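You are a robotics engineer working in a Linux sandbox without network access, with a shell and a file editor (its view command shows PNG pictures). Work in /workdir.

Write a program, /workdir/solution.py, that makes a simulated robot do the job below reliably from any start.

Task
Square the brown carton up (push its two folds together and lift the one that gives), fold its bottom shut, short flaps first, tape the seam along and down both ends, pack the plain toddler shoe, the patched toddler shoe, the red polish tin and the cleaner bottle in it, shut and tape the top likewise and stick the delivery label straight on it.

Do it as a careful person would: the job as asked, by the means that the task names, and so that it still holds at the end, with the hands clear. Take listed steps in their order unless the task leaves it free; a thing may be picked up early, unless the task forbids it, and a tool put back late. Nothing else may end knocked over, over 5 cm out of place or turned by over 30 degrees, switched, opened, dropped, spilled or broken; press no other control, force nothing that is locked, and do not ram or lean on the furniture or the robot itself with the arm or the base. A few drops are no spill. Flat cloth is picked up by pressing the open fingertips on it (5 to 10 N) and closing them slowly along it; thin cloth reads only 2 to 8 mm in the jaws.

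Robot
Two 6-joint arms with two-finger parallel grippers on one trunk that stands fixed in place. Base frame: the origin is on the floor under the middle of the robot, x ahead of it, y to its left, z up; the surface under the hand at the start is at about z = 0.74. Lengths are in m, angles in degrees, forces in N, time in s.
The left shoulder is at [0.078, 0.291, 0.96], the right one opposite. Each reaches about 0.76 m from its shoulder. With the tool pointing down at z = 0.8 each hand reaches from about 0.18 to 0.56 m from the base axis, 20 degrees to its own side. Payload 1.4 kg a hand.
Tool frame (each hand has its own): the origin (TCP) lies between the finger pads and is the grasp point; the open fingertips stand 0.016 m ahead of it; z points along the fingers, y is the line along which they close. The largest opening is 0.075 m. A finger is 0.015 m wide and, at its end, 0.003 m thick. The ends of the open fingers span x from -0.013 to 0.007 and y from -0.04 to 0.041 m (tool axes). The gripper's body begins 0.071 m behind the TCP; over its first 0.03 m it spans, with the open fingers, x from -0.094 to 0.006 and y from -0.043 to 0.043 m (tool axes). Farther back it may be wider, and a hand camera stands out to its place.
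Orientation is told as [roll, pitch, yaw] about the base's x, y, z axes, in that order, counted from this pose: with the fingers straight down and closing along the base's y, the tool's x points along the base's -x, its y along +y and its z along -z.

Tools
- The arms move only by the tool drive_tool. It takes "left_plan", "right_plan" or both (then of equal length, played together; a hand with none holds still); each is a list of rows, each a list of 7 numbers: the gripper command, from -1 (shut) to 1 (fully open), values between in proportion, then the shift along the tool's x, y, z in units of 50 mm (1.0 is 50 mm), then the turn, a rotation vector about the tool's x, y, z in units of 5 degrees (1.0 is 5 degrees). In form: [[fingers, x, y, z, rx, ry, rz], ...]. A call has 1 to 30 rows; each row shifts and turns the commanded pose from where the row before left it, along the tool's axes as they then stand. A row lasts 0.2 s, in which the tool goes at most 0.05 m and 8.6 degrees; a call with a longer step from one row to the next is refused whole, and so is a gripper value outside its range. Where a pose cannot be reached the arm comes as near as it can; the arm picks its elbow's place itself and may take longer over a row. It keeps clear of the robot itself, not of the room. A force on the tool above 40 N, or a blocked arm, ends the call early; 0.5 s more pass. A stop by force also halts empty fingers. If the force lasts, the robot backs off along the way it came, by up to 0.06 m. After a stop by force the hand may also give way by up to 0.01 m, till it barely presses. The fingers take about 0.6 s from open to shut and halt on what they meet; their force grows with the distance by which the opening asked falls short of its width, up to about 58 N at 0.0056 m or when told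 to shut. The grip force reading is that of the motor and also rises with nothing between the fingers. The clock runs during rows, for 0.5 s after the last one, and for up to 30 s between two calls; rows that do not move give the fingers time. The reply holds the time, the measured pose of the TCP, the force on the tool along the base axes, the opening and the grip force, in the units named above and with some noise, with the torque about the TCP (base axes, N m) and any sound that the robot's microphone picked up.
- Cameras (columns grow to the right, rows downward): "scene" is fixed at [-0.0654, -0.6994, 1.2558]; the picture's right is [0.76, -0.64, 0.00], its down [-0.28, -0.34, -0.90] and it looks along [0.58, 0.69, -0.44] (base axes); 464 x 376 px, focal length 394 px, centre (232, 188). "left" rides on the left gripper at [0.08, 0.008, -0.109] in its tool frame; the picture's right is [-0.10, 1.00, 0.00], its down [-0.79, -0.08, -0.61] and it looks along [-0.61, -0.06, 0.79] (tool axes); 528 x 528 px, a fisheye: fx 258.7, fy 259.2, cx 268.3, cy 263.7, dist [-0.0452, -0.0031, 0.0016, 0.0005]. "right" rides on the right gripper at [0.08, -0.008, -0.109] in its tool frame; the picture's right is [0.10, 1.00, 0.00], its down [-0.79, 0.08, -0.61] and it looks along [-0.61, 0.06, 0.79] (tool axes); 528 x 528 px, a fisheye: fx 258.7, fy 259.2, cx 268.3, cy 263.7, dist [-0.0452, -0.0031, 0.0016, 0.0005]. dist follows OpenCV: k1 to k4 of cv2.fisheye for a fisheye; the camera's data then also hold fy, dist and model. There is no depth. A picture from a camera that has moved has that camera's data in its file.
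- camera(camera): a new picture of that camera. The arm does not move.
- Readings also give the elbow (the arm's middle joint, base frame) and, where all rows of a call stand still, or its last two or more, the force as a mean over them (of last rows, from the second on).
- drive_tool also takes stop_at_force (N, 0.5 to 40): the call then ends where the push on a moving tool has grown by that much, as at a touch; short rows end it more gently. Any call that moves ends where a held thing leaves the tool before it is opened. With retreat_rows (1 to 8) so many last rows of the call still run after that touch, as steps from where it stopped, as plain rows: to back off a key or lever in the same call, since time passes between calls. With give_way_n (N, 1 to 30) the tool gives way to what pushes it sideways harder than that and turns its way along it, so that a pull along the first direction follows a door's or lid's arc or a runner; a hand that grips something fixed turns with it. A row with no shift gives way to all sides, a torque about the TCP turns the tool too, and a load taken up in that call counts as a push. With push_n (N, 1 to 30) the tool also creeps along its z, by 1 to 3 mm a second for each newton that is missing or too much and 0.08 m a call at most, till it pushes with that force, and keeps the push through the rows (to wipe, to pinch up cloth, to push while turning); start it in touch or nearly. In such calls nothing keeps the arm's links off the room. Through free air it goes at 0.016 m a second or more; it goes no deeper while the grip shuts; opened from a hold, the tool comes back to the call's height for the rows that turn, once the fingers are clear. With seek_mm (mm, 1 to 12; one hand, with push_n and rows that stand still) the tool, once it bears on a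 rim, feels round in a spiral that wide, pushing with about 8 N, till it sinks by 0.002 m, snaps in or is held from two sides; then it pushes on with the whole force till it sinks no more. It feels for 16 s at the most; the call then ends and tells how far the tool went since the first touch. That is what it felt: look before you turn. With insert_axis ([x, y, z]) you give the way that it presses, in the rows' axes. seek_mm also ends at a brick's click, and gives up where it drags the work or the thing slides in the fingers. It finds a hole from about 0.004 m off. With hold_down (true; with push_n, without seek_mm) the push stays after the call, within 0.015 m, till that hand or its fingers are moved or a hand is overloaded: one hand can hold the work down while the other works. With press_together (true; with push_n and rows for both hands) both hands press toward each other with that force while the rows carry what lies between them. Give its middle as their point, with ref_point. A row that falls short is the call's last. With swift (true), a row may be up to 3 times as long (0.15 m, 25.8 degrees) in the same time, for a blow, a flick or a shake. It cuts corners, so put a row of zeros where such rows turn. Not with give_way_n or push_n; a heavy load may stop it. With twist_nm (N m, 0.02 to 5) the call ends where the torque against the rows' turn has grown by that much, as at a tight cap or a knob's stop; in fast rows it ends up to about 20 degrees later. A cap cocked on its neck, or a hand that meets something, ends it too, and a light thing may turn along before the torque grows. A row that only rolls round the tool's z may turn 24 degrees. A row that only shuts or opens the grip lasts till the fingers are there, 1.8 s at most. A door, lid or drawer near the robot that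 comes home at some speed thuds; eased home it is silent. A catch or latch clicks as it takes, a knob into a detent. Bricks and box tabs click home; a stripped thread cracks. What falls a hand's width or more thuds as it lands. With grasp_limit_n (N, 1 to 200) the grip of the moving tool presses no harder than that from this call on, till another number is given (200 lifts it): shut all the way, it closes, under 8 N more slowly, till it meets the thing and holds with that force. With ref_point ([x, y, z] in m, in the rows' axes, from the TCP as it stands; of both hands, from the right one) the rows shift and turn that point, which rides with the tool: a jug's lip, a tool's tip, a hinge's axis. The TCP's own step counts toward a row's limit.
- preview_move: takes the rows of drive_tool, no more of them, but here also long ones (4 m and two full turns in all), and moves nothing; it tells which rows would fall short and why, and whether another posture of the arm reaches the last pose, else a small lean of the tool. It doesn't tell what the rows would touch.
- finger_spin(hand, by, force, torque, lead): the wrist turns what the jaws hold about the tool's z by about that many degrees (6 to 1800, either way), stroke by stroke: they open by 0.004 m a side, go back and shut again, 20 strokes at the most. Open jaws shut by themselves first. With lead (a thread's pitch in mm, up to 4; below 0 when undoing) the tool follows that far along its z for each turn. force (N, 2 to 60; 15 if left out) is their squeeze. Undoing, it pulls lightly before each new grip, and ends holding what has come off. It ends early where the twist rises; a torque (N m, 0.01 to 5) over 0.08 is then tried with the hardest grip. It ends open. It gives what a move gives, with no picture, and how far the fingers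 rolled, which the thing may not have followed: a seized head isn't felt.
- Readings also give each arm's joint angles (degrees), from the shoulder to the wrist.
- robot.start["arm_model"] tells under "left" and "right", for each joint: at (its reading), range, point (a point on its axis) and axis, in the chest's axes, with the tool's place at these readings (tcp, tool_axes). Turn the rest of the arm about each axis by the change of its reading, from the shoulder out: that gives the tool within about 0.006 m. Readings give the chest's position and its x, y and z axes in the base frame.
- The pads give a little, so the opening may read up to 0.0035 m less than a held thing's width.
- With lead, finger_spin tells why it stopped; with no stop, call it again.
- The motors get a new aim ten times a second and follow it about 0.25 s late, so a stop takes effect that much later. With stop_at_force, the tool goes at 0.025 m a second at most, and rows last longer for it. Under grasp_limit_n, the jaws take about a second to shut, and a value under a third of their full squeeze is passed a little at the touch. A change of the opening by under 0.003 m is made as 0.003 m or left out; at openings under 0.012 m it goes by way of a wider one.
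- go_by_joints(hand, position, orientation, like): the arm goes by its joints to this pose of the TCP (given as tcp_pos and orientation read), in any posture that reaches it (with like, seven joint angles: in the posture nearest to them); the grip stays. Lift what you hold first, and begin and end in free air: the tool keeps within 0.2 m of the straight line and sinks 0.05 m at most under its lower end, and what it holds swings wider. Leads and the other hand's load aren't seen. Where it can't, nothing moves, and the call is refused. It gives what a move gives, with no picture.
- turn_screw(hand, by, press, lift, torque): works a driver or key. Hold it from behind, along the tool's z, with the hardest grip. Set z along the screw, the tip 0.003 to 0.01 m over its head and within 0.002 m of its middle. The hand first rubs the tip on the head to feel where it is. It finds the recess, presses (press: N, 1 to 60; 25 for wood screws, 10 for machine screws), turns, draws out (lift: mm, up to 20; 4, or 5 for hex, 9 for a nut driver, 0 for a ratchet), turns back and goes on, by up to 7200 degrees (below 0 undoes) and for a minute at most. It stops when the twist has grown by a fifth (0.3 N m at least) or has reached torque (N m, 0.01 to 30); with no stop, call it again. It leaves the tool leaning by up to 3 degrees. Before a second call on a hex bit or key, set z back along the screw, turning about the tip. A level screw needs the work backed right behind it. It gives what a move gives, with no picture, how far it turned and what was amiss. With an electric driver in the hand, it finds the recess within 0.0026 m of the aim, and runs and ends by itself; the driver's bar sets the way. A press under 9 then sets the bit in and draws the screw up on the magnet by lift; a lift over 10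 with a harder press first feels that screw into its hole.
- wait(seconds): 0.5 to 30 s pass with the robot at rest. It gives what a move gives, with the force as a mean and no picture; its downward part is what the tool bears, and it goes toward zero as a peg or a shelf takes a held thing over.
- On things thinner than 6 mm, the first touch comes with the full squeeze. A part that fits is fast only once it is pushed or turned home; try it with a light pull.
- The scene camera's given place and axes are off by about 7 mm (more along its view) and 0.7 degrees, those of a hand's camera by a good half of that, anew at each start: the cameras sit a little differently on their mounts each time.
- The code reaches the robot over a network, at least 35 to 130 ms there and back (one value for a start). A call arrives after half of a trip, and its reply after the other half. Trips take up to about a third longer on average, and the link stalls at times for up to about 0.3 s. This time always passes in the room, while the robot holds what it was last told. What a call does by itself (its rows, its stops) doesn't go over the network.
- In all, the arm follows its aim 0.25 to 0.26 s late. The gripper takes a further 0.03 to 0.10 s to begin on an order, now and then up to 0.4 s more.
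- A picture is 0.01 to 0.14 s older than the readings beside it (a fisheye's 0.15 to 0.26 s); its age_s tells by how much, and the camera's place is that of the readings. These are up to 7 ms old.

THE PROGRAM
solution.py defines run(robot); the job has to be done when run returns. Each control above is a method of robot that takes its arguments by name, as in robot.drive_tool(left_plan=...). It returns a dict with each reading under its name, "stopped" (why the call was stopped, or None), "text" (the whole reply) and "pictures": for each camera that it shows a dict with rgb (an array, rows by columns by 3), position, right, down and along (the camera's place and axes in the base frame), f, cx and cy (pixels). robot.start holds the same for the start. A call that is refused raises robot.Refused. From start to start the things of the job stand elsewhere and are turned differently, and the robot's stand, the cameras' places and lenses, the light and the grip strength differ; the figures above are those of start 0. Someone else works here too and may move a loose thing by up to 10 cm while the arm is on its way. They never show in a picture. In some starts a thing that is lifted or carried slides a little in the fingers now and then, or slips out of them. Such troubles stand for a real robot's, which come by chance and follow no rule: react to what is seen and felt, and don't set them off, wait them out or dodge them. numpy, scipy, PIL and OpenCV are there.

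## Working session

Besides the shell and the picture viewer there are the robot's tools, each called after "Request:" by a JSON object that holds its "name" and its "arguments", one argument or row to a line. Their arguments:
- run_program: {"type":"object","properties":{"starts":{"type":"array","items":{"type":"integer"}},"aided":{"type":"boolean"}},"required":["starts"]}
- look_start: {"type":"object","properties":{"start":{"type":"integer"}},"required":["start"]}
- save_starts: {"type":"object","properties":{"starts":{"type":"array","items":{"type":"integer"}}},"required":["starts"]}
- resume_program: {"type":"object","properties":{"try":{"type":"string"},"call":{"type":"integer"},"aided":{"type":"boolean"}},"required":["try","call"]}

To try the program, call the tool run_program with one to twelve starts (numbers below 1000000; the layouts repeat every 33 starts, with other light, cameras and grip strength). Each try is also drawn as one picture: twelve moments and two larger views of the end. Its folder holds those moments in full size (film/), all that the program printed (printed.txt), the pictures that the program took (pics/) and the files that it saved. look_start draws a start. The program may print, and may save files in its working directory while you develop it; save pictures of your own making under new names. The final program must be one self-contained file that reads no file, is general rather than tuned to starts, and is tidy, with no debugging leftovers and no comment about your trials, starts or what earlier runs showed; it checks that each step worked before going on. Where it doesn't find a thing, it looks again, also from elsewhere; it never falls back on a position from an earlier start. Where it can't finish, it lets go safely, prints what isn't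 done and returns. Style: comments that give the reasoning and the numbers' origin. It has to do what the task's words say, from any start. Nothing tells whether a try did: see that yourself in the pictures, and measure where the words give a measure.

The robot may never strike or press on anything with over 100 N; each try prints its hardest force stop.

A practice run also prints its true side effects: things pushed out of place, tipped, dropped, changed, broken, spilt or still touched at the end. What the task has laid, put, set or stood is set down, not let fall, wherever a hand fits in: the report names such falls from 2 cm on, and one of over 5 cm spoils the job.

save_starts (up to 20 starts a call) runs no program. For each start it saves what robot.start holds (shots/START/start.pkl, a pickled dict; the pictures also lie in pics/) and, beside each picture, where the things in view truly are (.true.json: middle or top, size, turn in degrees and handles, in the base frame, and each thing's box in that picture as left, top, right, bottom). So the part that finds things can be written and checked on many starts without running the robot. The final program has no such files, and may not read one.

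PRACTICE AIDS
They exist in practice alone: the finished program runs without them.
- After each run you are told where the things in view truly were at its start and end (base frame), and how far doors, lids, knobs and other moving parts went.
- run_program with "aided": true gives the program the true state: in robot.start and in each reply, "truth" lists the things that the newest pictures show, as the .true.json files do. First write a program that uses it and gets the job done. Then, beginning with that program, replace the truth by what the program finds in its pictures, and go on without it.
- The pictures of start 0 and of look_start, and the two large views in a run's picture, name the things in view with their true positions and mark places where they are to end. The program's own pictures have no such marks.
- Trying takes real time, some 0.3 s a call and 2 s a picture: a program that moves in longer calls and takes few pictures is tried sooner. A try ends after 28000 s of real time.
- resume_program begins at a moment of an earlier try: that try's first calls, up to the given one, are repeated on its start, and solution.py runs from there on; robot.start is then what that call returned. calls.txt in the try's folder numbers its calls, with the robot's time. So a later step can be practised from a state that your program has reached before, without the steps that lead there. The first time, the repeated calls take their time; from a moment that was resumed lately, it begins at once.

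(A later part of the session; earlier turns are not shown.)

Request:
{"name": "run_program", "arguments": {
  "starts": [323,324,325,326,327,328,329,330,331,332,333,334]
}}

```text
start 323: the program ran to its end; ended at 116 s after 71 calls; force stops 0; side effects: none; picture: runs/144_start323/film.png
truly, at the start (base frame, m): plain toddler shoe middle [0.453, 0.263, 0.761], turned 113.0 degrees; brown carton inside top [0.441, -0.073, 0.828], turned -96.0 degrees; patched toddler shoe middle [0.448, 0.147, 0.761], turned -105.0 degrees; red polish tin middle [0.589, 0.124, 0.752], turned -74.0 degrees; cleaner bottle middle [0.707, 0.147, 0.784], turned 70.0 degrees; delivery label middle [0.603, 0.283, 0.815], turned -105.0 degrees; brown carton front bottom flap middle [0.392, -0.069, 0.742], turned to 0.0 degrees (shut 90.0, open 0.0); brown carton left bottom flap middle [0.399, -0.034, 0.749], turned to 0.0 degrees (shut 90.0, open 0.0); brown carton back bottom flap middle [0.375, -0.238, 0.752], turned to 0.0 degrees (shut 90.0, open 0.0); brown carton right bottom flap middle [0.376, -0.273, 0.745], turned to -0.0 degrees (shut 90.0, open 0.0); brown carton left wall middle [0.494, -0.043, 0.749], turned to 2.0 degrees (shut 90.0, open 0.0); brown carton back wall middle [0.474, -0.247, 0.752], turned to 178.0 degrees (shut 90.0, open 0.0); brown carton right wall middle [0.47, -0.282, 0.745], turned to 2.0 degrees (shut 90.0, open 0.0); brown carton left top flap middle [0.588, -0.052, 0.749], turned to 0.0 degrees (shut 90.0, open 0.0); brown carton front top flap middle [0.589, -0.088, 0.742], turned to 0.0 degrees (shut 90.0, open 0.0); label feeder middle [0.628, 0.276, 0.777], turned -105.0 degrees
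truly, at the end (base frame, m): brown carton middle [0.49, -0.078, 0.742], turned -96.0 degrees; plain toddler shoe middle [0.453, 0.263, 0.761], turned 113.0 degrees; brown carton inside top [0.441, -0.073, 0.828], turned -96.0 degrees; patched toddler shoe middle [0.448, 0.147, 0.761], turned -105.0 degrees; red polish tin middle [0.589, 0.124, 0.752], turned -74.0 degrees; cleaner bottle middle [0.707, 0.147, 0.784], turned 70.0 degrees; delivery label middle [0.603, 0.283, 0.815], turned -105.0 degrees; brown carton right bottom flap middle [0.376, -0.273, 0.745], turned to -0.0 degrees (shut 90.0, open 0.0); brown carton back bottom flap middle [0.375, -0.238, 0.752], turned to 0.0 degrees (shut 90.0, open 0.0); brown carton right wall middle [0.47, -0.282, 0.745], turned to 2.0 degrees (shut 90.0, open 0.0); brown carton back wall middle [0.474, -0.247, 0.752], turned to 178.0 degrees (shut 90.0, open 0.0)
truly, parts that move: brown carton front bottom flap turns from 90 (shut) to 0 (open) degrees: 0 at the start, 0 to 0 on the way, 0 at the end; brown carton left bottom flap turns from 90 (shut) to 0 (open) degrees: 0 at the start, 0 to 0 on the way, 0 at the end; brown carton back bottom flap turns from 90 (shut) to 0 (open) degrees: 0 at the start, 0 to 0 on the way, 0 at the end; brown carton right bottom flap turns from 90 (shut) to 0 (open) degrees: -0 at the start, -0 to -0 on the way, -0 at the end; brown carton left wall turns from 90 (shut) to 0 (open) degrees: 2 at the start, 2 to 2 on the way, 2 at the end; brown carton back wall turns from 90 (shut) to 0 (open) degrees: 178 at the start, 178 to 178 on the way, 178 at the end; brown carton right wall turns from 90 (shut) to 0 (open) degrees: 2 at the start, 2 to 2 on the way, 2 at the end; brown carton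 left top flap turns from 90 (shut) to 0 (open) degrees: 0 at the start, 0 to 0 on the way, 0 at the end
Trying to put the tape gun aside: no way is found to reach the left fold
Trying to put the tape gun aside: no way is found to reach the left fold
Trying to put the tape gun aside: no way is found to reach the left fold
Trying to put the tape gun aside: no way is found to reach the left fold
Trying to put the tape gun aside: no way is found to reach the left fold
Trying to put the tape gun aside: no way is found to reach the left fold
Not done: put the tape gun aside; put the goods aside; slide the flat carton into reach; square the carton up; stand it bottom up; fold the short bottom flaps; bring it between the hands; have the tape gun ready; fold the long bottom flaps; tape the bottom; put the tape gun aside again; tip the carton over; stand it upright; pack the plain shoe; pack the patched shoe; pack the tin; pack the bottle; bring the carton between the hands; fold the short top flaps; set it straight again; have the tape gun ready again; fold the long top flaps; tape the top; put the tape gun down; stick the label on; see that the label lies straight

start 324: the program ran to its end; ended at 1278 s after 685 calls; force stops 0; side effects: none; picture: runs/144_start324/film.png
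truly, at the start (base frame, m): brown carton middle [0.46, -0.052, 0.742], turned -87.0 degrees; plain toddler shoe middle [0.423, 0.311, 0.761], turned -2.0 degrees; brown carton inside top [0.41, -0.055, 0.828], turned -87.0 degrees; patched toddler shoe middle [0.461, 0.158, 0.761], turned 94.0 degrees; red polish tin middle [0.656, 0.138, 0.752], turned 145.0 degrees; cleaner bottle middle [0.71, 0.018, 0.784], turned -1.0 degrees; delivery label middle [0.56, 0.287, 0.815], turned -57.0 degrees; brown carton left bottom flap middle [0.363, -0.022, 0.749], turned to 0.0 degrees (shut 90.0, open 0.0); brown carton front bottom flap middle [0.361, -0.057, 0.742], turned to 0.0 degrees (shut 90.0, open 0.0); brown carton back bottom flap middle [0.37, -0.227, 0.752], turned to 0.0 degrees (shut 90.0, open 0.0); brown carton left wall middle [0.458, -0.017, 0.749], turned to 2.0 degrees (shut 90.0, open 0.0); label feeder middle [0.582, 0.301, 0.777], turned -57.0 degrees; brown carton right bottom flap middle [0.375, -0.262, 0.745], turned to -0.0 degrees (shut 90.0, open 0.0); brown carton back wall middle [0.468, -0.222, 0.752], turned to 178.0 degrees (shut 90.0, open 0.0); brown carton right wall middle [0.47, -0.257, 0.745], turned to 2.0 degrees (shut 90.0, open 0.0); brown carton left top flap middle [0.553, -0.012, 0.749], turned to 0.0 degrees (shut 90.0, open 0.0)
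truly, at the end (base frame, m): brown carton middle [0.489, -0.057, 0.797], turned -49.0 degrees; delivery label middle [0.388, -0.139, 0.855], turned -139.0 degrees; brown carton back top flap middle [0.387, -0.139, 0.853], turned to 90.2 degrees (shut 90.0, open 0.0); brown carton right top flap middle [0.475, -0.17, 0.848], turned to 91.9 degrees (shut 90.0, open 0.0); brown carton back wall middle [0.354, -0.167, 0.797], turned to 87.9 degrees (shut 90.0, open 0.0); brown carton right wall middle [0.502, -0.204, 0.797], turned to 92.1 degrees (shut 90.0, open 0.0); brown carton front top flap middle [0.456, -0.086, 0.853], turned to 90.2 degrees (shut 90.0, open 0.0); brown carton left top flap middle [0.368, -0.054, 0.849], turned to 90.0 degrees (shut 90.0, open 0.0)
truly, parts that move: brown carton left bottom flap turns from 90 (shut) to 0 (open) degrees: 0 at the start, 0 to 153.6 on the way, 89.7 at the end; brown carton front bottom flap turns from 90 (shut) to 0 (open) degrees: 0 at the start, -2 to 90.3 on the way, 90 at the end; brown carton back bottom flap turns from 90 (shut) to 0 (open) degrees: 0 at the start, -9.4 to 90.3 on the way, 90 at the end; brown carton left wall turns from 90 (shut) to 0 (open) degrees: 2 at the start, 2 to 135 on the way, 92.1 at the end; brown carton right bottom flap turns from 90 (shut) to 0 (open) degrees: -0 at the start, -0 to 146.4 on the way, 89.7 at the end; brown carton back wall turns from 90 (shut) to 0 (open) degrees: 178 at the start, 45 to 178 on the way, 87.9 at the end; brown carton right wall turns from 90 (shut) to 0 (open) degrees: 2 at the start, 2 to 135 on the way, 92.1 at the end; brown carton left top flap turns from 90 (shut) to 0 (open) degrees: 0 at the start, 0 to 144.5 on the way, 90 at the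 end

start 325: the program ran to its end; ended at 1265 s after 682 calls; force stops 0; side effects: none; picture: runs/144_start325/film.png
truly, at the start (base frame, m): plain toddler shoe middle [0.364, 0.226, 0.761], turned -142.0 degrees; brown carton inside top [0.433, -0.147, 0.828], turned -95.0 degrees; patched toddler shoe middle [0.35, 0.074, 0.761], turned 74.0 degrees; red polish tin middle [0.509, 0.031, 0.752], turned 54.0 degrees; cleaner bottle middle [0.616, 0.0, 0.784], turned -15.0 degrees; delivery label middle [0.565, 0.185, 0.815], turned -90.0 degrees; brown carton left bottom flap middle [0.391, -0.107, 0.749], turned to 0.0 degrees (shut 90.0, open 0.0); brown carton front bottom flap middle [0.384, -0.142, 0.742], turned to 0.0 degrees (shut 90.0, open 0.0); brown carton left wall middle [0.486, -0.116, 0.749], turned to 2.0 degrees (shut 90.0, open 0.0); brown carton back bottom flap middle [0.369, -0.311, 0.752], turned to 0.0 degrees (shut 90.0, open 0.0); brown carton right bottom flap middle [0.369, -0.347, 0.745], turned to -0.0 degrees (shut 90.0, open 0.0); brown carton back wall middle [0.467, -0.32, 0.752], turned to 178.0 degrees (shut 90.0, open 0.0); brown carton left top flap middle [0.58, -0.125, 0.749], turned to 0.0 degrees (shut 90.0, open 0.0); label feeder middle [0.591, 0.185, 0.777], turned -90.0 degrees; brown carton front top flap middle [0.581, -0.16, 0.742], turned to 0.0 degrees (shut 90.0, open 0.0); brown carton right wall middle [0.464, -0.356, 0.745], turned to 2.0 degrees (shut 90.0, open 0.0)
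truly, at the end (base frame, m): brown carton middle [0.495, -0.057, 0.797], turned -50.0 degrees; delivery label middle [0.391, -0.135, 0.855], turned -141.0 degrees; brown carton back top flap middle [0.39, -0.135, 0.853], turned to 90.2 degrees (shut 90.0, open 0.0); brown carton right top flap middle [0.477, -0.169, 0.848], turned to 91.2 degrees (shut 90.0, open 0.0); brown carton back wall middle [0.357, -0.162, 0.797], turned to 87.9 degrees (shut 90.0, open 0.0); brown carton right wall middle [0.503, -0.204, 0.797], turned to 92.1 degrees (shut 90.0, open 0.0); brown carton front top flap middle [0.461, -0.084, 0.853], turned to 90.2 degrees (shut 90.0, open 0.0); brown carton left top flap middle [0.374, -0.05, 0.849], turned to 90.0 degrees (shut 90.0, open 0.0)
truly, parts that move: brown carton left bottom flap turns from 90 (shut) to 0 (open) degrees: 0 at the start, 0 to 153.1 on the way, 89.7 at the end; brown carton front bottom flap turns from 90 (shut) to 0 (open) degrees: 0 at the start, -2.4 to 90.3 on the way, 90 at the end; brown carton left wall turns from 90 (shut) to 0 (open) degrees: 2 at the start, 2 to 135 on the way, 92.1 at the end; brown carton back bottom flap turns from 90 (shut) to 0 (open) degrees: 0 at the start, -10.4 to 90.3 on the way, 90 at the end; brown carton right bottom flap turns from 90 (shut) to 0 (open) degrees: -0 at the start, -0 to 148.8 on the way, 89.7 at the end; brown carton back wall turns from 90 (shut) to 0 (open) degrees: 178 at the start, 45 to 178 on the way, 87.9 at the end; brown carton left top flap turns from 90 (shut) to 0 (open) degrees: 0 at the start, 0 to 144.7 on the way, 90 at the end; brown carton front top flap turns from 90 (shut) to 0 (open) degrees: 0 at the start, -10.5 to 90.3 on the way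, 90.2 at the end

start 326: the program ran to its end; ended at 1238 s after 663 calls; force stops 0; side effects: none; picture: runs/144_start326/film.png
truly, at the start (base frame, m): brown carton middle [0.483, -0.136, 0.742], turned -74.0 degrees; plain toddler shoe middle [0.384, 0.288, 0.761], turned 82.0 degrees; brown carton inside top [0.435, -0.15, 0.828], turned -74.0 degrees; patched toddler shoe middle [0.37, 0.109, 0.761], turned -95.0 degrees; red polish tin middle [0.512, 0.077, 0.752], turned -62.0 degrees; cleaner bottle middle [0.688, 0.015, 0.784], turned -162.0 degrees; delivery label middle [0.557, 0.272, 0.815], turned -96.0 degrees; brown carton left bottom flap middle [0.382, -0.128, 0.749], turned to 0.0 degrees (shut 90.0, open 0.0); brown carton front bottom flap middle [0.388, -0.163, 0.742], turned to 0.0 degrees (shut 90.0, open 0.0); brown carton left wall middle [0.473, -0.102, 0.749], turned to 2.0 degrees (shut 90.0, open 0.0); brown carton back bottom flap middle [0.435, -0.326, 0.752], turned to 0.0 degrees (shut 90.0, open 0.0); label feeder middle [0.583, 0.27, 0.777], turned -96.0 degrees; brown carton left top flap middle [0.565, -0.076, 0.749], turned to 0.0 degrees (shut 90.0, open 0.0); brown carton right bottom flap middle [0.449, -0.359, 0.745], turned to -0.0 degrees (shut 90.0, open 0.0); brown carton front top flap middle [0.578, -0.108, 0.742], turned to 0.0 degrees (shut 90.0, open 0.0); brown carton back wall middle [0.53, -0.299, 0.752], turned to 178.0 degrees (shut 90.0, open 0.0)
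truly, at the end (base frame, m): delivery label middle [0.398, -0.133, 0.855], turned -138.0 degrees; brown carton back top flap middle [0.395, -0.133, 0.853], turned to 90.2 degrees (shut 90.0, open 0.0); brown carton right top flap middle [0.483, -0.165, 0.848], turned to 92.1 degrees (shut 90.0, open 0.0); brown carton back wall middle [0.362, -0.162, 0.797], turned to 87.9 degrees (shut 90.0, open 0.0); brown carton right wall middle [0.51, -0.198, 0.797], turned to 92.1 degrees (shut 90.0, open 0.0); brown carton front top flap middle [0.464, -0.08, 0.853], turned to 90.2 degrees (shut 90.0, open 0.0)
truly, parts that move: brown carton left bottom flap turns from 90 (shut) to 0 (open) degrees: 0 at the start, 0 to 153.6 on the way, 89.7 at the end; brown carton front bottom flap turns from 90 (shut) to 0 (open) degrees: 0 at the start, -2 to 90.3 on the way, 90 at the end; brown carton left wall turns from 90 (shut) to 0 (open) degrees: 2 at the start, 2 to 135 on the way, 92.1 at the end; brown carton back bottom flap turns from 90 (shut) to 0 (open) degrees: 0 at the start, -9.6 to 90.3 on the way, 90 at the end; brown carton left top flap turns from 90 (shut) to 0 (open) degrees: 0 at the start, 0 to 144.3 on the way, 90 at the end; brown carton right bottom flap turns from 90 (shut) to 0 (open) degrees: -0 at the start, -0 to 146.8 on the way, 89.7 at the end; brown carton front top flap turns from 90 (shut) to 0 (open) degrees: 0 at the start, -11.5 to 90.3 on the way, 90.2 at the end; brown carton back wall turns from 90 (shut) to 0 (open) degrees: 178 at the start, 45 to 178 on the way, 87.9 at the end

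start 327: the program ran to its end; ended at 905 s after 515 calls; force stops 0; side effects: none; picture: runs/144_start327/film.png
truly, at the start (base frame, m): brown carton middle [0.49, -0.038, 0.742], turned -74.0 degrees; plain toddler shoe middle [0.471, 0.313, 0.761], turned -102.0 degrees; brown carton inside top [0.442, -0.052, 0.828], turned -74.0 degrees; patched toddler shoe middle [0.467, 0.16, 0.761], turned -98.0 degrees; red polish tin middle [0.675, 0.086, 0.752], turned -117.0 degrees; cleaner bottle middle [0.561, 0.399, 0.784], turned -156.0 degrees; delivery label middle [0.614, 0.29, 0.815], turned -85.0 degrees; brown carton left bottom flap middle [0.389, -0.03, 0.749], turned to 0.0 degrees (shut 90.0, open 0.0); brown carton front bottom flap middle [0.395, -0.065, 0.742], turned to 0.0 degrees (shut 90.0, open 0.0); brown carton left wall middle [0.48, -0.004, 0.749], turned to 2.0 degrees (shut 90.0, open 0.0); brown carton back bottom flap middle [0.442, -0.228, 0.752], turned to 0.0 degrees (shut 90.0, open 0.0); brown carton right bottom flap middle [0.455, -0.261, 0.745], turned to -0.0 degrees (shut 90.0, open 0.0); brown carton back wall middle [0.537, -0.201, 0.752], turned to 178.0 degrees (shut 90.0, open 0.0); label feeder middle [0.64, 0.292, 0.777], turned -85.0 degrees; brown carton left top flap middle [0.571, 0.022, 0.749], turned to 0.0 degrees (shut 90.0, open 0.0); brown carton front top flap middle [0.585, -0.01, 0.742], turned to 0.0 degrees (shut 90.0, open 0.0)
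truly, at the end (base frame, m): brown carton middle [0.905, -0.122, 0.797], turned -90.0 degrees; plain toddler shoe middle [0.471, 0.313, 0.761], turned -102.0 degrees; brown carton inside top [0.818, -0.122, 0.748], turned -90.0 degrees; patched toddler shoe middle [0.467, 0.16, 0.761], turned -98.0 degrees; red polish tin middle [0.675, 0.086, 0.752], turned -117.0 degrees; cleaner bottle middle [0.561, 0.399, 0.784], turned -156.0 degrees; delivery label middle [0.614, 0.29, 0.815], turned -85.0 degrees
truly, parts that move: brown carton left bottom flap turns from 90 (shut) to 0 (open) degrees: 0 at the start, 0 to 151.9 on the way, 90 at the end; brown carton front bottom flap turns from 90 (shut) to 0 (open) degrees: 0 at the start, -11.2 to 90.3 on the way, 90.2 at the end; brown carton left wall turns from 90 (shut) to 0 (open) degrees: 2 at the start, 2 to 135 on the way, 92.1 at the end; brown carton back bottom flap turns from 90 (shut) to 0 (open) degrees: 0 at the start, -10 to 90.3 on the way, 90.2 at the end; brown carton right bottom flap turns from 90 (shut) to 0 (open) degrees: -0 at the start, -0 to 145.5 on the way, 90 at the end; brown carton back wall turns from 90 (shut) to 0 (open) degrees: 178 at the start, 45 to 178 on the way, 87.9 at the end; brown carton left top flap turns from 90 (shut) to 0 (open) degrees: 0 at the start, 0 to 0 on the way, 0 at the end; brown carton front top flap turns from 90 (shut) to 0 (open) degrees: 0 at the start, -0.7 to 2 on the way, 0.7 at the end
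Trying to fold the short bottom flaps: the short flaps jam
Trying to fold the short bottom flaps: no way is found to reach the long flaps
Trying to stand it upright: the flap is not between the fingers
Trying to stand it upright: the flap is not between the fingers
Trying to stand it upright: the flap is not between the fingers
Trying to stand it upright: the flap is not between the fingers
Trying to stand it upright: no way is found to stand the carton up
Trying to stand it upright: no way is found to stand the carton up
Not done: stand it upright; pack the plain shoe; pack the patched shoe; pack the tin; pack the bottle; bring the carton between the hands; fold the short top flaps; set it straight again; have the tape gun ready again; fold the long top flaps; tape the top; put the tape gun down; stick the label on; see that the label lies straight

start 328: the program ran to its end; ended at 1407 s after 744 calls; force stops 0; side effects: none; picture: runs/144_start328/film.png
truly, at the start (base frame, m): brown carton middle [0.311, -0.137, 0.742], turned -71.0 degrees; plain toddler shoe middle [0.294, 0.234, 0.761], turned 50.0 degrees; brown carton inside top [0.264, -0.153, 0.828], turned -71.0 degrees; patched toddler shoe middle [0.328, 0.074, 0.761], turned -92.0 degrees; red polish tin middle [0.499, -0.016, 0.752], turned 160.0 degrees; cleaner bottle middle [0.596, 0.079, 0.784], turned -68.0 degrees; delivery label middle [0.458, 0.184, 0.815], turned -94.0 degrees; brown carton left wall middle [0.299, -0.104, 0.749], turned to 2.0 degrees (shut 90.0, open 0.0); brown carton left bottom flap middle [0.21, -0.135, 0.749], turned to 0.0 degrees (shut 90.0, open 0.0); brown carton front bottom flap middle [0.218, -0.169, 0.742], turned to 0.0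 degrees (shut 90.0, open 0.0); brown carton left top flap middle [0.389, -0.073, 0.749], turned to 0.0 degrees (shut 90.0, open 0.0); brown carton back wall middle [0.366, -0.298, 0.752], turned to 178.0 degrees (shut 90.0, open 0.0); brown carton front top flap middle [0.404, -0.105, 0.742], turned to 0.0 degrees (shut 90.0, open 0.0); brown carton back bottom flap middle [0.273, -0.33, 0.752], turned to 0.0 degrees (shut 90.0, open 0.0); label feeder middle [0.484, 0.182, 0.777], turned -94.0 degrees; brown carton right wall middle [0.378, -0.331, 0.745], turned to 2.0 degrees (shut 90.0, open 0.0)
truly, at the end (base frame, m): brown carton middle [0.49, -0.056, 0.797], turned -49.0 degrees; delivery label middle [0.387, -0.135, 0.855], turned -139.0 degrees; brown carton back top flap middle [0.388, -0.138, 0.853], turned to 90.2 degrees (shut 90.0, open 0.0); brown carton right top flap middle [0.476, -0.169, 0.848], turned to 92.0 degrees (shut 90.0, open 0.0); brown carton back wall middle [0.355, -0.166, 0.797], turned to 87.9 degrees (shut 90.0, open 0.0); brown carton right wall middle [0.503, -0.202, 0.797], turned to 92.1 degrees (shut 90.0, open 0.0); brown carton front top flap middle [0.457, -0.084, 0.853], turned to 90.2 degrees (shut 90.0, open 0.0); label feeder middle [0.484, 0.182, 0.777], turned -94.0 degrees
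truly, parts that move: brown carton left wall turns from 90 (shut) to 0 (open) degrees: 2 at the start, 2 to 135 on the way, 92.1 at the end; brown carton left bottom flap turns from 90 (shut) to 0 (open) degrees: 0 at the start, 0 to 153.6 on the way, 89.7 at the end; brown carton front bottom flap turns from 90 (shut) to 0 (open) degrees: 0 at the start, -1.9 to 90.3 on the way, 90 at the end; brown carton left top flap turns from 90 (shut) to 0 (open) degrees: 0 at the start, 0 to 145.3 on the way, 90 at the end; brown carton back wall turns from 90 (shut) to 0 (open) degrees: 178 at the start, 45 to 178 on the way, 87.9 at the end; brown carton front top flap turns from 90 (shut) to 0 (open) degrees: 0 at the start, -10.9 to 90.3 on the way, 90.2 at the end; brown carton back bottom flap turns from 90 (shut) to 0 (open) degrees: 0 at the start, -10.2 to 90.4 on the way, 90 at the end; brown carton right wall turns from 90 (shut) to 0 (open) degrees: 2 at the start, 2 to 135 on the way, 92.1 at the end
Trying to square the carton up: the fingertips have slipped off a fold

start 329: the program ran to its end; ended at 1247 s after 659 calls; force stops 0; side effects: none; picture: runs/144_start329/film.png
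truly, at the start (base frame, m): plain toddler shoe middle [0.311, 0.214, 0.761], turned -81.0 degrees; brown carton inside top [0.428, -0.154, 0.828], turned -93.0 degrees; patched toddler shoe middle [0.344, 0.099, 0.761], turned -91.0 degrees; red polish tin middle [0.515, 0.06, 0.752], turned -111.0 degrees; cleaner bottle middle [0.615, 0.015, 0.784], turned -71.0 degrees; delivery label middle [0.524, 0.23, 0.815], turned -57.0 degrees; brown carton left bottom flap middle [0.385, -0.117, 0.749], turned to 0.0 degrees (shut 90.0, open 0.0); brown carton front bottom flap middle [0.379, -0.152, 0.742], turned to 0.0 degrees (shut 90.0, open 0.0); brown carton left wall middle [0.48, -0.122, 0.749], turned to 2.0 degrees (shut 90.0, open 0.0); brown carton back bottom flap middle [0.37, -0.321, 0.752], turned to 0.0 degrees (shut 90.0, open 0.0); brown carton right bottom flap middle [0.372, -0.357, 0.745], turned to -0.0 degrees (shut 90.0, open 0.0); brown carton back wall middle [0.469, -0.326, 0.752], turned to 178.0 degrees (shut 90.0, open 0.0); brown carton left top flap middle [0.575, -0.127, 0.749], turned to 0.0 degrees (shut 90.0, open 0.0); brown carton front top flap middle [0.577, -0.162, 0.742], turned to 0.0 degrees (shut 90.0, open 0.0); brown carton right wall middle [0.467, -0.362, 0.745], turned to 2.0 degrees (shut 90.0, open 0.0); label feeder middle [0.546, 0.244, 0.777], turned -57.0 degrees
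truly, at the end (base frame, m): brown carton middle [0.487, -0.052, 0.797], turned -48.0 degrees; delivery label middle [0.386, -0.134, 0.855], turned -139.0 degrees; brown carton back top flap middle [0.386, -0.135, 0.853], turned to 90.2 degrees (shut 90.0, open 0.0); brown carton right top flap middle [0.475, -0.166, 0.848], turned to 92.1 degrees (shut 90.0, open 0.0); brown carton back wall middle [0.354, -0.164, 0.797], turned to 87.9 degrees (shut 90.0, open 0.0); brown carton right wall middle [0.502, -0.199, 0.797], turned to 92.1 degrees (shut 90.0, open 0.0); brown carton front top flap middle [0.455, -0.081, 0.853], turned to 90.2 degrees (shut 90.0, open 0.0); brown carton left top flap middle [0.367, -0.051, 0.849], turned to 90.0 degrees (shut 90.0, open 0.0); label feeder middle [0.546, 0.244, 0.777], turned -57.0 degrees
truly, parts that move: brown carton left bottom flap turns from 90 (shut) to 0 (open) degrees: 0 at the start, 0 to 154 on the way, 89.7 at the end; brown carton front bottom flap turns from 90 (shut) to 0 (open) degrees: 0 at the start, -2.1 to 90.3 on the way, 90 at the end; brown carton left wall turns from 90 (shut) to 0 (open) degrees: 2 at the start, 2 to 135 on the way, 92.1 at the end; brown carton back bottom flap turns from 90 (shut) to 0 (open) degrees: 0 at the start, -9.9 to 90.4 on the way, 90 at the end; brown carton right bottom flap turns from 90 (shut) to 0 (open) degrees: -0 at the start, -0 to 146.4 on the way, 89.7 at the end; brown carton back wall turns from 90 (shut) to 0 (open) degrees: 178 at the start, 45 to 178 on the way, 87.9 at the end; brown carton left top flap turns from 90 (shut) to 0 (open) degrees: 0 at the start, 0 to 145.1 on the way, 90 at the end; brown carton front top flap turns from 90 (shut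) to 0 (open) degrees: 0 at the start, -11.2 to 90.3 on the way, 90.2 at the end

start 330: the program ran to its end; ended at 219 s after 135 calls; force stops 0; side effects: toddler shoe right was dropped, not set down; patched toddler shoe was let fall 5 cm into its place; picture: runs/144_start330/film.png
truly, at the start (base frame, m): plain toddler shoe middle [0.385, 0.166, 0.761], turned -88.0 degrees; brown carton inside top [0.426, -0.129, 0.828], turned -95.0 degrees; patched toddler shoe middle [0.385, 0.074, 0.761], turned -91.0 degrees; red polish tin middle [0.431, 0.267, 0.752], turned 167.0 degrees; cleaner bottle middle [0.687, 0.007, 0.784], turned 69.0 degrees; delivery label middle [0.565, 0.185, 0.815], turned -90.0 degrees; brown carton left bottom flap middle [0.384, -0.089, 0.749], turned to 0.0 degrees (shut 90.0, open 0.0); brown carton front bottom flap middle [0.377, -0.124, 0.742], turned to 0.0 degrees (shut 90.0, open 0.0); brown carton back bottom flap middle [0.361, -0.293, 0.752], turned to 0.0 degrees (shut 90.0, open 0.0); brown carton left wall middle [0.479, -0.098, 0.749], turned to 2.0 degrees (shut 90.0, open 0.0); brown carton right bottom flap middle [0.362, -0.328, 0.745], turned to -0.0 degrees (shut 90.0, open 0.0); label feeder middle [0.591, 0.185, 0.777], turned -90.0 degrees; brown carton back wall middle [0.459, -0.302, 0.752], turned to 178.0 degrees (shut 90.0, open 0.0); brown carton right wall middle [0.456, -0.338, 0.745], turned to 2.0 degrees (shut 90.0, open 0.0); brown carton left top flap middle [0.573, -0.107, 0.749], turned to 0.0 degrees (shut 90.0, open 0.0); brown carton front top flap middle [0.574, -0.143, 0.742], turned to 0.0 degrees (shut 90.0, open 0.0)
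truly, at the end (base frame, m): brown carton middle [0.475, -0.133, 0.742], turned -95.0 degrees; plain toddler shoe middle [0.385, 0.166, 0.761], turned -88.0 degrees; brown carton inside top [0.426, -0.129, 0.828], turned -95.0 degrees; patched toddler shoe middle [0.376, 0.111, 0.761], turned -92.0 degrees; red polish tin middle [0.431, 0.267, 0.752], turned 167.0 degrees; cleaner bottle middle [0.687, 0.007, 0.784], turned 69.0 degrees; delivery label middle [0.565, 0.185, 0.815], turned -90.0 degrees; brown carton back bottom flap middle [0.361, -0.293, 0.752], turned to 0.0 degrees (shut 90.0, open 0.0); brown carton right bottom flap middle [0.362, -0.328, 0.745], turned to -0.0 degrees (shut 90.0, open 0.0); brown carton back wall middle [0.459, -0.302, 0.752], turned to 178.0 degrees (shut 90.0, open 0.0); brown carton right wall middle [0.456, -0.338, 0.745], turned to 2.0 degrees (shut 90.0, open 0.0)
truly, parts that move: brown carton left bottom flap turns from 90 (shut) to 0 (open) degrees: 0 at the start, 0 to 0 on the way, 0 at the end; brown carton front bottom flap turns from 90 (shut) to 0 (open) degrees: 0 at the start, 0 to 0 on the way, 0 at the end; brown carton back bottom flap turns from 90 (shut) to 0 (open) degrees: 0 at the start, 0 to 0 on the way, 0 at the end; brown carton left wall turns from 90 (shut) to 0 (open) degrees: 2 at the start, 2 to 2 on the way, 2 at the end; brown carton right bottom flap turns from 90 (shut) to 0 (open) degrees: -0 at the start, -0 to -0 on the way, -0 at the end; brown carton back wall turns from 90 (shut) to 0 (open) degrees: 178 at the start, 178 to 178 on the way, 178 at the end; brown carton right wall turns from 90 (shut) to 0 (open) degrees: 2 at the start, 2 to 2 on the way, 2 at the end; brown carton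 left top flap turns from 90 (shut) to 0 (open) degrees: 0 at the start, 0 to 0 on the way, 0 at the end
Trying to put the goods aside: a move was stopped: stopped in row 5 (left hand): the held thing left the tool; the commanded pose is now the measured one
Trying to put the goods aside: no way is found to reach the patched shoe
Trying to put the goods aside: no way is found to reach the patched shoe
Trying to put the goods aside: no way is found to reach the patched shoe
Trying to put the goods aside: no way is found to reach the patched shoe
Trying to put the goods aside: no way is found to reach the patched shoe
Not done: put the goods aside; slide the flat carton into reach; square the carton up; stand it bottom up; fold the short bottom flaps; bring it between the hands; have the tape gun ready; fold the long bottom flaps; tape the bottom; put the tape gun aside again; tip the carton over; stand it upright; pack the plain shoe; pack the patched shoe; pack the tin; pack the bottle; bring the carton between the hands; fold the short top flaps; set it straight again; have the tape gun ready again; fold the long top flaps; tape the top; put the tape gun down; stick the label on; see that the label lies straight

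start 331: the program ran to its end; ended at 1340 s after 692 calls; force stops 0; side effects: none; picture: runs/144_start331/film.png
truly, at the start (base frame, m): brown carton middle [0.38, -0.159, 0.742], turned -76.0 degrees; plain toddler shoe middle [0.426, 0.163, 0.761], turned 142.0 degrees; brown carton inside top [0.331, -0.171, 0.828], turned -76.0 degrees; patched toddler shoe middle [0.385, 0.024, 0.761], turned -91.0 degrees; red polish tin middle [0.555, 0.003, 0.752], turned -89.0 degrees; cleaner bottle middle [0.65, -0.037, 0.784], turned 3.0 degrees; delivery label middle [0.641, 0.077, 0.815], turned -86.0 degrees; brown carton front bottom flap middle [0.284, -0.183, 0.742], turned to 0.0 degrees (shut 90.0, open 0.0); brown carton left bottom flap middle [0.279, -0.147, 0.749], turned to 0.0 degrees (shut 90.0, open 0.0); brown carton left wall middle [0.371, -0.125, 0.749], turned to 2.0 degrees (shut 90.0, open 0.0); brown carton back bottom flap middle [0.324, -0.347, 0.752], turned to 0.0 degrees (shut 90.0, open 0.0); brown carton back wall middle [0.42, -0.324, 0.752], turned to 178.0 degrees (shut 90.0, open 0.0); brown carton right bottom flap middle [0.337, -0.381, 0.745], turned to -0.0 degrees (shut 90.0, open 0.0); brown carton right wall middle [0.429, -0.358, 0.745], turned to 2.0 degrees (shut 90.0, open 0.0); brown carton left top flap middle [0.463, -0.102, 0.749], turned to 0.0 degrees (shut 90.0, open 0.0); brown carton front top flap middle [0.476, -0.135, 0.742], turned to 0.0 degrees (shut 90.0, open 0.0)
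truly, at the end (base frame, m): brown carton middle [0.487, -0.054, 0.797], turned -49.0 degrees; brown carton inside top [0.422, -0.111, 0.748], turned -49.0 degrees; delivery label middle [0.38, -0.132, 0.855], turned -140.0 degrees; brown carton back top flap middle [0.384, -0.135, 0.853], turned to 90.2 degrees (shut 90.0, open 0.0); brown carton right top flap middle [0.472, -0.167, 0.848], turned to 91.1 degrees (shut 90.0, open 0.0); brown carton back wall middle [0.352, -0.163, 0.797], turned to 87.9 degrees (shut 90.0, open 0.0); brown carton front top flap middle [0.455, -0.083, 0.853], turned to 90.2 degrees (shut 90.0, open 0.0); brown carton right wall middle [0.499, -0.201, 0.797], turned to 92.1 degrees (shut 90.0, open 0.0); brown carton left top flap middle [0.367, -0.05, 0.849], turned to 90.0 degrees (shut 90.0, open 0.0)
truly, parts that move: brown carton front bottom flap turns from 90 (shut) to 0 (open) degrees: 0 at the start, -1.8 to 90.3 on the way, 90 at the end; brown carton left bottom flap turns from 90 (shut) to 0 (open) degrees: 0 at the start, 0 to 150.3 on the way, 89.7 at the end; brown carton left wall turns from 90 (shut) to 0 (open) degrees: 2 at the start, 2 to 135 on the way, 92.1 at the end; brown carton back bottom flap turns from 90 (shut) to 0 (open) degrees: 0 at the start, -10.2 to 90.3 on the way, 90 at the end; brown carton back wall turns from 90 (shut) to 0 (open) degrees: 178 at the start, 45 to 178 on the way, 87.9 at the end; brown carton right bottom flap turns from 90 (shut) to 0 (open) degrees: -0 at the start, -0 to 147.5 on the way, 89.7 at the end; brown carton right wall turns from 90 (shut) to 0 (open) degrees: 2 at the start, 2 to 135 on the way, 92.1 at the end; brown carton left top flap turns from 90 (shut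) to 0 (open) degrees: 0 at the start, 0 to 145.4 on the way, 90 at the end

start 332: the program ran to its end; ended at 1320 s after 688 calls; force stops 0; side effects: none; picture: runs/144_start332/film.png
truly, at the start (base frame, m): plain toddler shoe middle [0.325, 0.277, 0.761], turned -1.0 degrees; brown carton inside top [0.385, 0.001, 0.828], turned -95.0 degrees; patched toddler shoe middle [0.461, 0.176, 0.761], turned 80.0 degrees; red polish tin middle [0.455, 0.342, 0.752], turned -77.0 degrees; cleaner bottle middle [0.639, 0.179, 0.784], turned -138.0 degrees; delivery label middle [0.572, 0.301, 0.815], turned -76.0 degrees; brown carton front bottom flap middle [0.336, 0.005, 0.742], turned to 0.0 degrees (shut 90.0, open 0.0); brown carton left bottom flap middle [0.343, 0.04, 0.749], turned to 0.0 degrees (shut 90.0, open 0.0); brown carton back bottom flap middle [0.32, -0.164, 0.752], turned to 0.0 degrees (shut 90.0, open 0.0); brown carton right bottom flap middle [0.32, -0.199, 0.745], turned to -0.0 degrees (shut 90.0, open 0.0); brown carton left wall middle [0.438, 0.031, 0.749], turned to 2.0 degrees (shut 90.0, open 0.0); brown carton back wall middle [0.418, -0.173, 0.752], turned to 178.0 degrees (shut 90.0, open 0.0); brown carton right wall middle [0.415, -0.208, 0.745], turned to 2.0 degrees (shut 90.0, open 0.0); brown carton left top flap middle [0.532, 0.022, 0.749], turned to 0.0 degrees (shut 90.0, open 0.0); brown carton front top flap middle [0.533, -0.014, 0.742], turned to 0.0 degrees (shut 90.0, open 0.0); label feeder middle [0.597, 0.307, 0.777], turned -76.0 degrees
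truly, at the end (base frame, m): brown carton middle [0.497, -0.055, 0.797], turned -48.0 degrees; delivery label middle [0.4, -0.135, 0.855], turned -139.0 degrees; brown carton back top flap middle [0.395, -0.137, 0.853], turned to 90.2 degrees (shut 90.0, open 0.0); brown carton right top flap middle [0.484, -0.168, 0.848], turned to 92.1 degrees (shut 90.0, open 0.0); brown carton back wall middle [0.363, -0.166, 0.797], turned to 87.9 degrees (shut 90.0, open 0.0); brown carton front top flap middle [0.465, -0.084, 0.853], turned to 90.2 degrees (shut 90.0, open 0.0); brown carton right wall middle [0.511, -0.202, 0.797], turned to 92.1 degrees (shut 90.0, open 0.0); brown carton left top flap middle [0.377, -0.053, 0.849], turned to 90.0 degrees (shut 90.0, open 0.0)
truly, parts that move: brown carton front bottom flap turns from 90 (shut) to 0 (open) degrees: 0 at the start, -3.4 to 90.3 on the way, 90 at the end; brown carton left bottom flap turns from 90 (shut) to 0 (open) degrees: 0 at the start, 0 to 153.3 on the way, 89.7 at the end; brown carton back bottom flap turns from 90 (shut) to 0 (open) degrees: 0 at the start, -9.7 to 90.3 on the way, 90 at the end; brown carton right bottom flap turns from 90 (shut) to 0 (open) degrees: -0 at the start, -0 to 147 on the way, 89.7 at the end; brown carton left wall turns from 90 (shut) to 0 (open) degrees: 2 at the start, 2 to 135 on the way, 92.1 at the end; brown carton back wall turns from 90 (shut) to 0 (open) degrees: 178 at the start, 45 to 178 on the way, 87.9 at the end; brown carton right wall turns from 90 (shut) to 0 (open) degrees: 2 at the start, 2 to 135 on the way, 92.1 at the end; brown carton left top flap turns from 90 (shut) to 0 (open) degrees: 0 at the start, 0 to 145.8 on the way, 90 at the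 end

start 333: the program ran to its end; ended at 1344 s after 693 calls; force stops 0; side effects: none; picture: runs/144_start333/film.png
truly, at the start (base frame, m): brown carton middle [0.362, -0.032, 0.742], turned -62.0 degrees; plain toddler shoe middle [0.4, 0.362, 0.761], turned 168.0 degrees; brown carton inside top [0.318, -0.054, 0.828], turned -62.0 degrees; patched toddler shoe middle [0.335, 0.174, 0.761], turned -91.0 degrees; red polish tin middle [0.54, 0.156, 0.752], turned -107.0 degrees; cleaner bottle middle [0.636, 0.057, 0.784], turned 96.0 degrees; delivery label middle [0.498, 0.285, 0.815], turned -96.0 degrees; brown carton left bottom flap middle [0.262, -0.044, 0.749], turned to 0.0 degrees (shut 90.0, open 0.0); brown carton front bottom flap middle [0.275, -0.077, 0.742], turned to 0.0 degrees (shut 90.0, open 0.0); brown carton left wall middle [0.346, 0.0, 0.749], turned to 2.0 degrees (shut 90.0, open 0.0); brown carton left top flap middle [0.43, 0.044, 0.749], turned to 0.0 degrees (shut 90.0, open 0.0); brown carton front top flap middle [0.45, 0.014, 0.742], turned to 0.0 degrees (shut 90.0, open 0.0); brown carton back bottom flap middle [0.353, -0.228, 0.752], turned to 0.0 degrees (shut 90.0, open 0.0); label feeder middle [0.523, 0.282, 0.777], turned -96.0 degrees; brown carton back wall middle [0.441, -0.182, 0.752], turned to 178.0 degrees (shut 90.0, open 0.0); brown carton right bottom flap middle [0.373, -0.257, 0.745], turned to -0.0 degrees (shut 90.0, open 0.0)
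truly, at the end (base frame, m): brown carton middle [0.486, -0.062, 0.797], turned -50.0 degrees; delivery label middle [0.383, -0.141, 0.855], turned -140.0 degrees; brown carton back top flap middle [0.383, -0.142, 0.853], turned to 90.2 degrees (shut 90.0, open 0.0); brown carton right top flap middle [0.47, -0.175, 0.847], turned to 92.7 degrees (shut 90.0, open 0.0); brown carton back wall middle [0.35, -0.17, 0.797], turned to 87.9 degrees (shut 90.0, open 0.0); label feeder middle [0.523, 0.282, 0.777], turned -96.0 degrees; brown carton right wall middle [0.497, -0.209, 0.797], turned to 92.1 degrees (shut 90.0, open 0.0); brown carton front top flap middle [0.453, -0.09, 0.853], turned to 90.2 degrees (shut 90.0, open 0.0)
truly, parts that move: brown carton left bottom flap turns from 90 (shut) to 0 (open) degrees: 0 at the start, 0 to 153.5 on the way, 89.7 at the end; brown carton front bottom flap turns from 90 (shut) to 0 (open) degrees: 0 at the start, -2.2 to 90.3 on the way, 90 at the end; brown carton left wall turns from 90 (shut) to 0 (open) degrees: 2 at the start, 2 to 135 on the way, 92.1 at the end; brown carton left top flap turns from 90 (shut) to 0 (open) degrees: 0 at the start, 0 to 144.3 on the way, 90 at the end; brown carton front top flap turns from 90 (shut) to 0 (open) degrees: 0 at the start, -11.6 to 90.3 on the way, 90.2 at the end; brown carton back bottom flap turns from 90 (shut) to 0 (open) degrees: 0 at the start, -10.2 to 90.4 on the way, 90 at the end; brown carton back wall turns from 90 (shut) to 0 (open) degrees: 178 at the start, 45 to 178 on the way, 87.9 at the end; brown carton right bottom flap turns from 90 (shut) to 0 (open) degrees: -0 at the start, -0 to 149.1 on the way, 89.7 at the end

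start 334: the program ran to its end; ended at 1382 s after 731 calls; force stops 0; side effects: none; picture: runs/144_start334/film.png
truly, at the start (base frame, m): plain toddler shoe middle [0.284, 0.267, 0.761], turned -91.0 degrees; brown carton inside top [0.377, -0.007, 0.828], turned -112.0 degrees; patched toddler shoe middle [0.301, 0.184, 0.761], turned -95.0 degrees; red polish tin middle [0.274, 0.373, 0.752], turned -22.0 degrees; cleaner bottle middle [0.575, 0.107, 0.784], turned 23.0 degrees; delivery label middle [0.451, 0.276, 0.815], turned -104.0 degrees; brown carton back bottom flap middle [0.269, -0.147, 0.752], turned to 0.0 degrees (shut 90.0, open 0.0); brown carton front bottom flap middle [0.331, 0.011, 0.742], turned to 0.0 degrees (shut 90.0, open 0.0); brown carton left bottom flap middle [0.348, 0.042, 0.749], turned to 0.0 degrees (shut 90.0, open 0.0); label feeder middle [0.477, 0.27, 0.777], turned -104.0 degrees; brown carton right bottom flap middle [0.259, -0.181, 0.745], turned to -0.0 degrees (shut 90.0, open 0.0); brown carton back wall middle [0.361, -0.183, 0.752], turned to 178.0 degrees (shut 90.0, open 0.0); brown carton left wall middle [0.436, 0.007, 0.749], turned to 2.0 degrees (shut 90.0, open 0.0); brown carton right wall middle [0.348, -0.216, 0.745], turned to 2.0 degrees (shut 90.0, open 0.0); brown carton back top flap middle [0.452, -0.22, 0.752], turned to 0.0 degrees (shut 90.0, open 0.0); brown carton front top flap middle [0.515, -0.062, 0.742], turned to 0.0 degrees (shut 90.0, open 0.0)
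truly, at the end (base frame, m): brown carton middle [0.489, -0.058, 0.797], turned -49.0 degrees; delivery label middle [0.387, -0.138, 0.855], turned -138.0 degrees; brown carton back top flap middle [0.386, -0.139, 0.853], turned to 90.2 degrees (shut 90.0, open 0.0); brown carton right top flap middle [0.474, -0.171, 0.848], turned to 91.4 degrees (shut 90.0, open 0.0); label feeder middle [0.477, 0.27, 0.777], turned -104.0 degrees; brown carton back wall middle [0.354, -0.167, 0.797], turned to 87.9 degrees (shut 90.0, open 0.0); brown carton front top flap middle [0.456, -0.086, 0.853], turned to 90.2 degrees (shut 90.0, open 0.0); brown carton right wall middle [0.501, -0.204, 0.797], turned to 92.1 degrees (shut 90.0, open 0.0); red tape gun middle [0.468, -0.473, 0.769], turned 19.0 degrees; brown carton left top flap middle [0.369, -0.054, 0.849], turned to 90.0 degrees (shut 90.0, open 0.0)
truly, parts that move: brown carton back bottom flap turns from 90 (shut) to 0 (open) degrees: 0 at the start, -10.1 to 90.3 on the way, 90 at the end; brown carton front bottom flap turns from 90 (shut) to 0 (open) degrees: 0 at the start, -1.9 to 90.3 on the way, 90 at the end; brown carton left bottom flap turns from 90 (shut) to 0 (open) degrees: 0 at the start, 0 to 154.4 on the way, 89.7 at the end; brown carton right bottom flap turns from 90 (shut) to 0 (open) degrees: -0 at the start, -0 to 144.1 on the way, 89.7 at the end; brown carton back wall turns from 90 (shut) to 0 (open) degrees: 178 at the start, 45 to 178 on the way, 87.9 at the end; brown carton left wall turns from 90 (shut) to 0 (open) degrees: 2 at the start, 2 to 135 on the way, 92.1 at the end; brown carton right wall turns from 90 (shut) to 0 (open) degrees: 2 at the start, 2 to 135 on the way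, 92.1 at the end; brown carton back top flap turns from 90 (shut) to 0 (open) degrees: 0 at the start, -9.8 to 90.3 on the way, 90.2 at the end
Trying to pack the patched shoe: a move was stopped: stopped in row 4 (right hand): the held thing left the tool; the commanded pose is now the measured one
```

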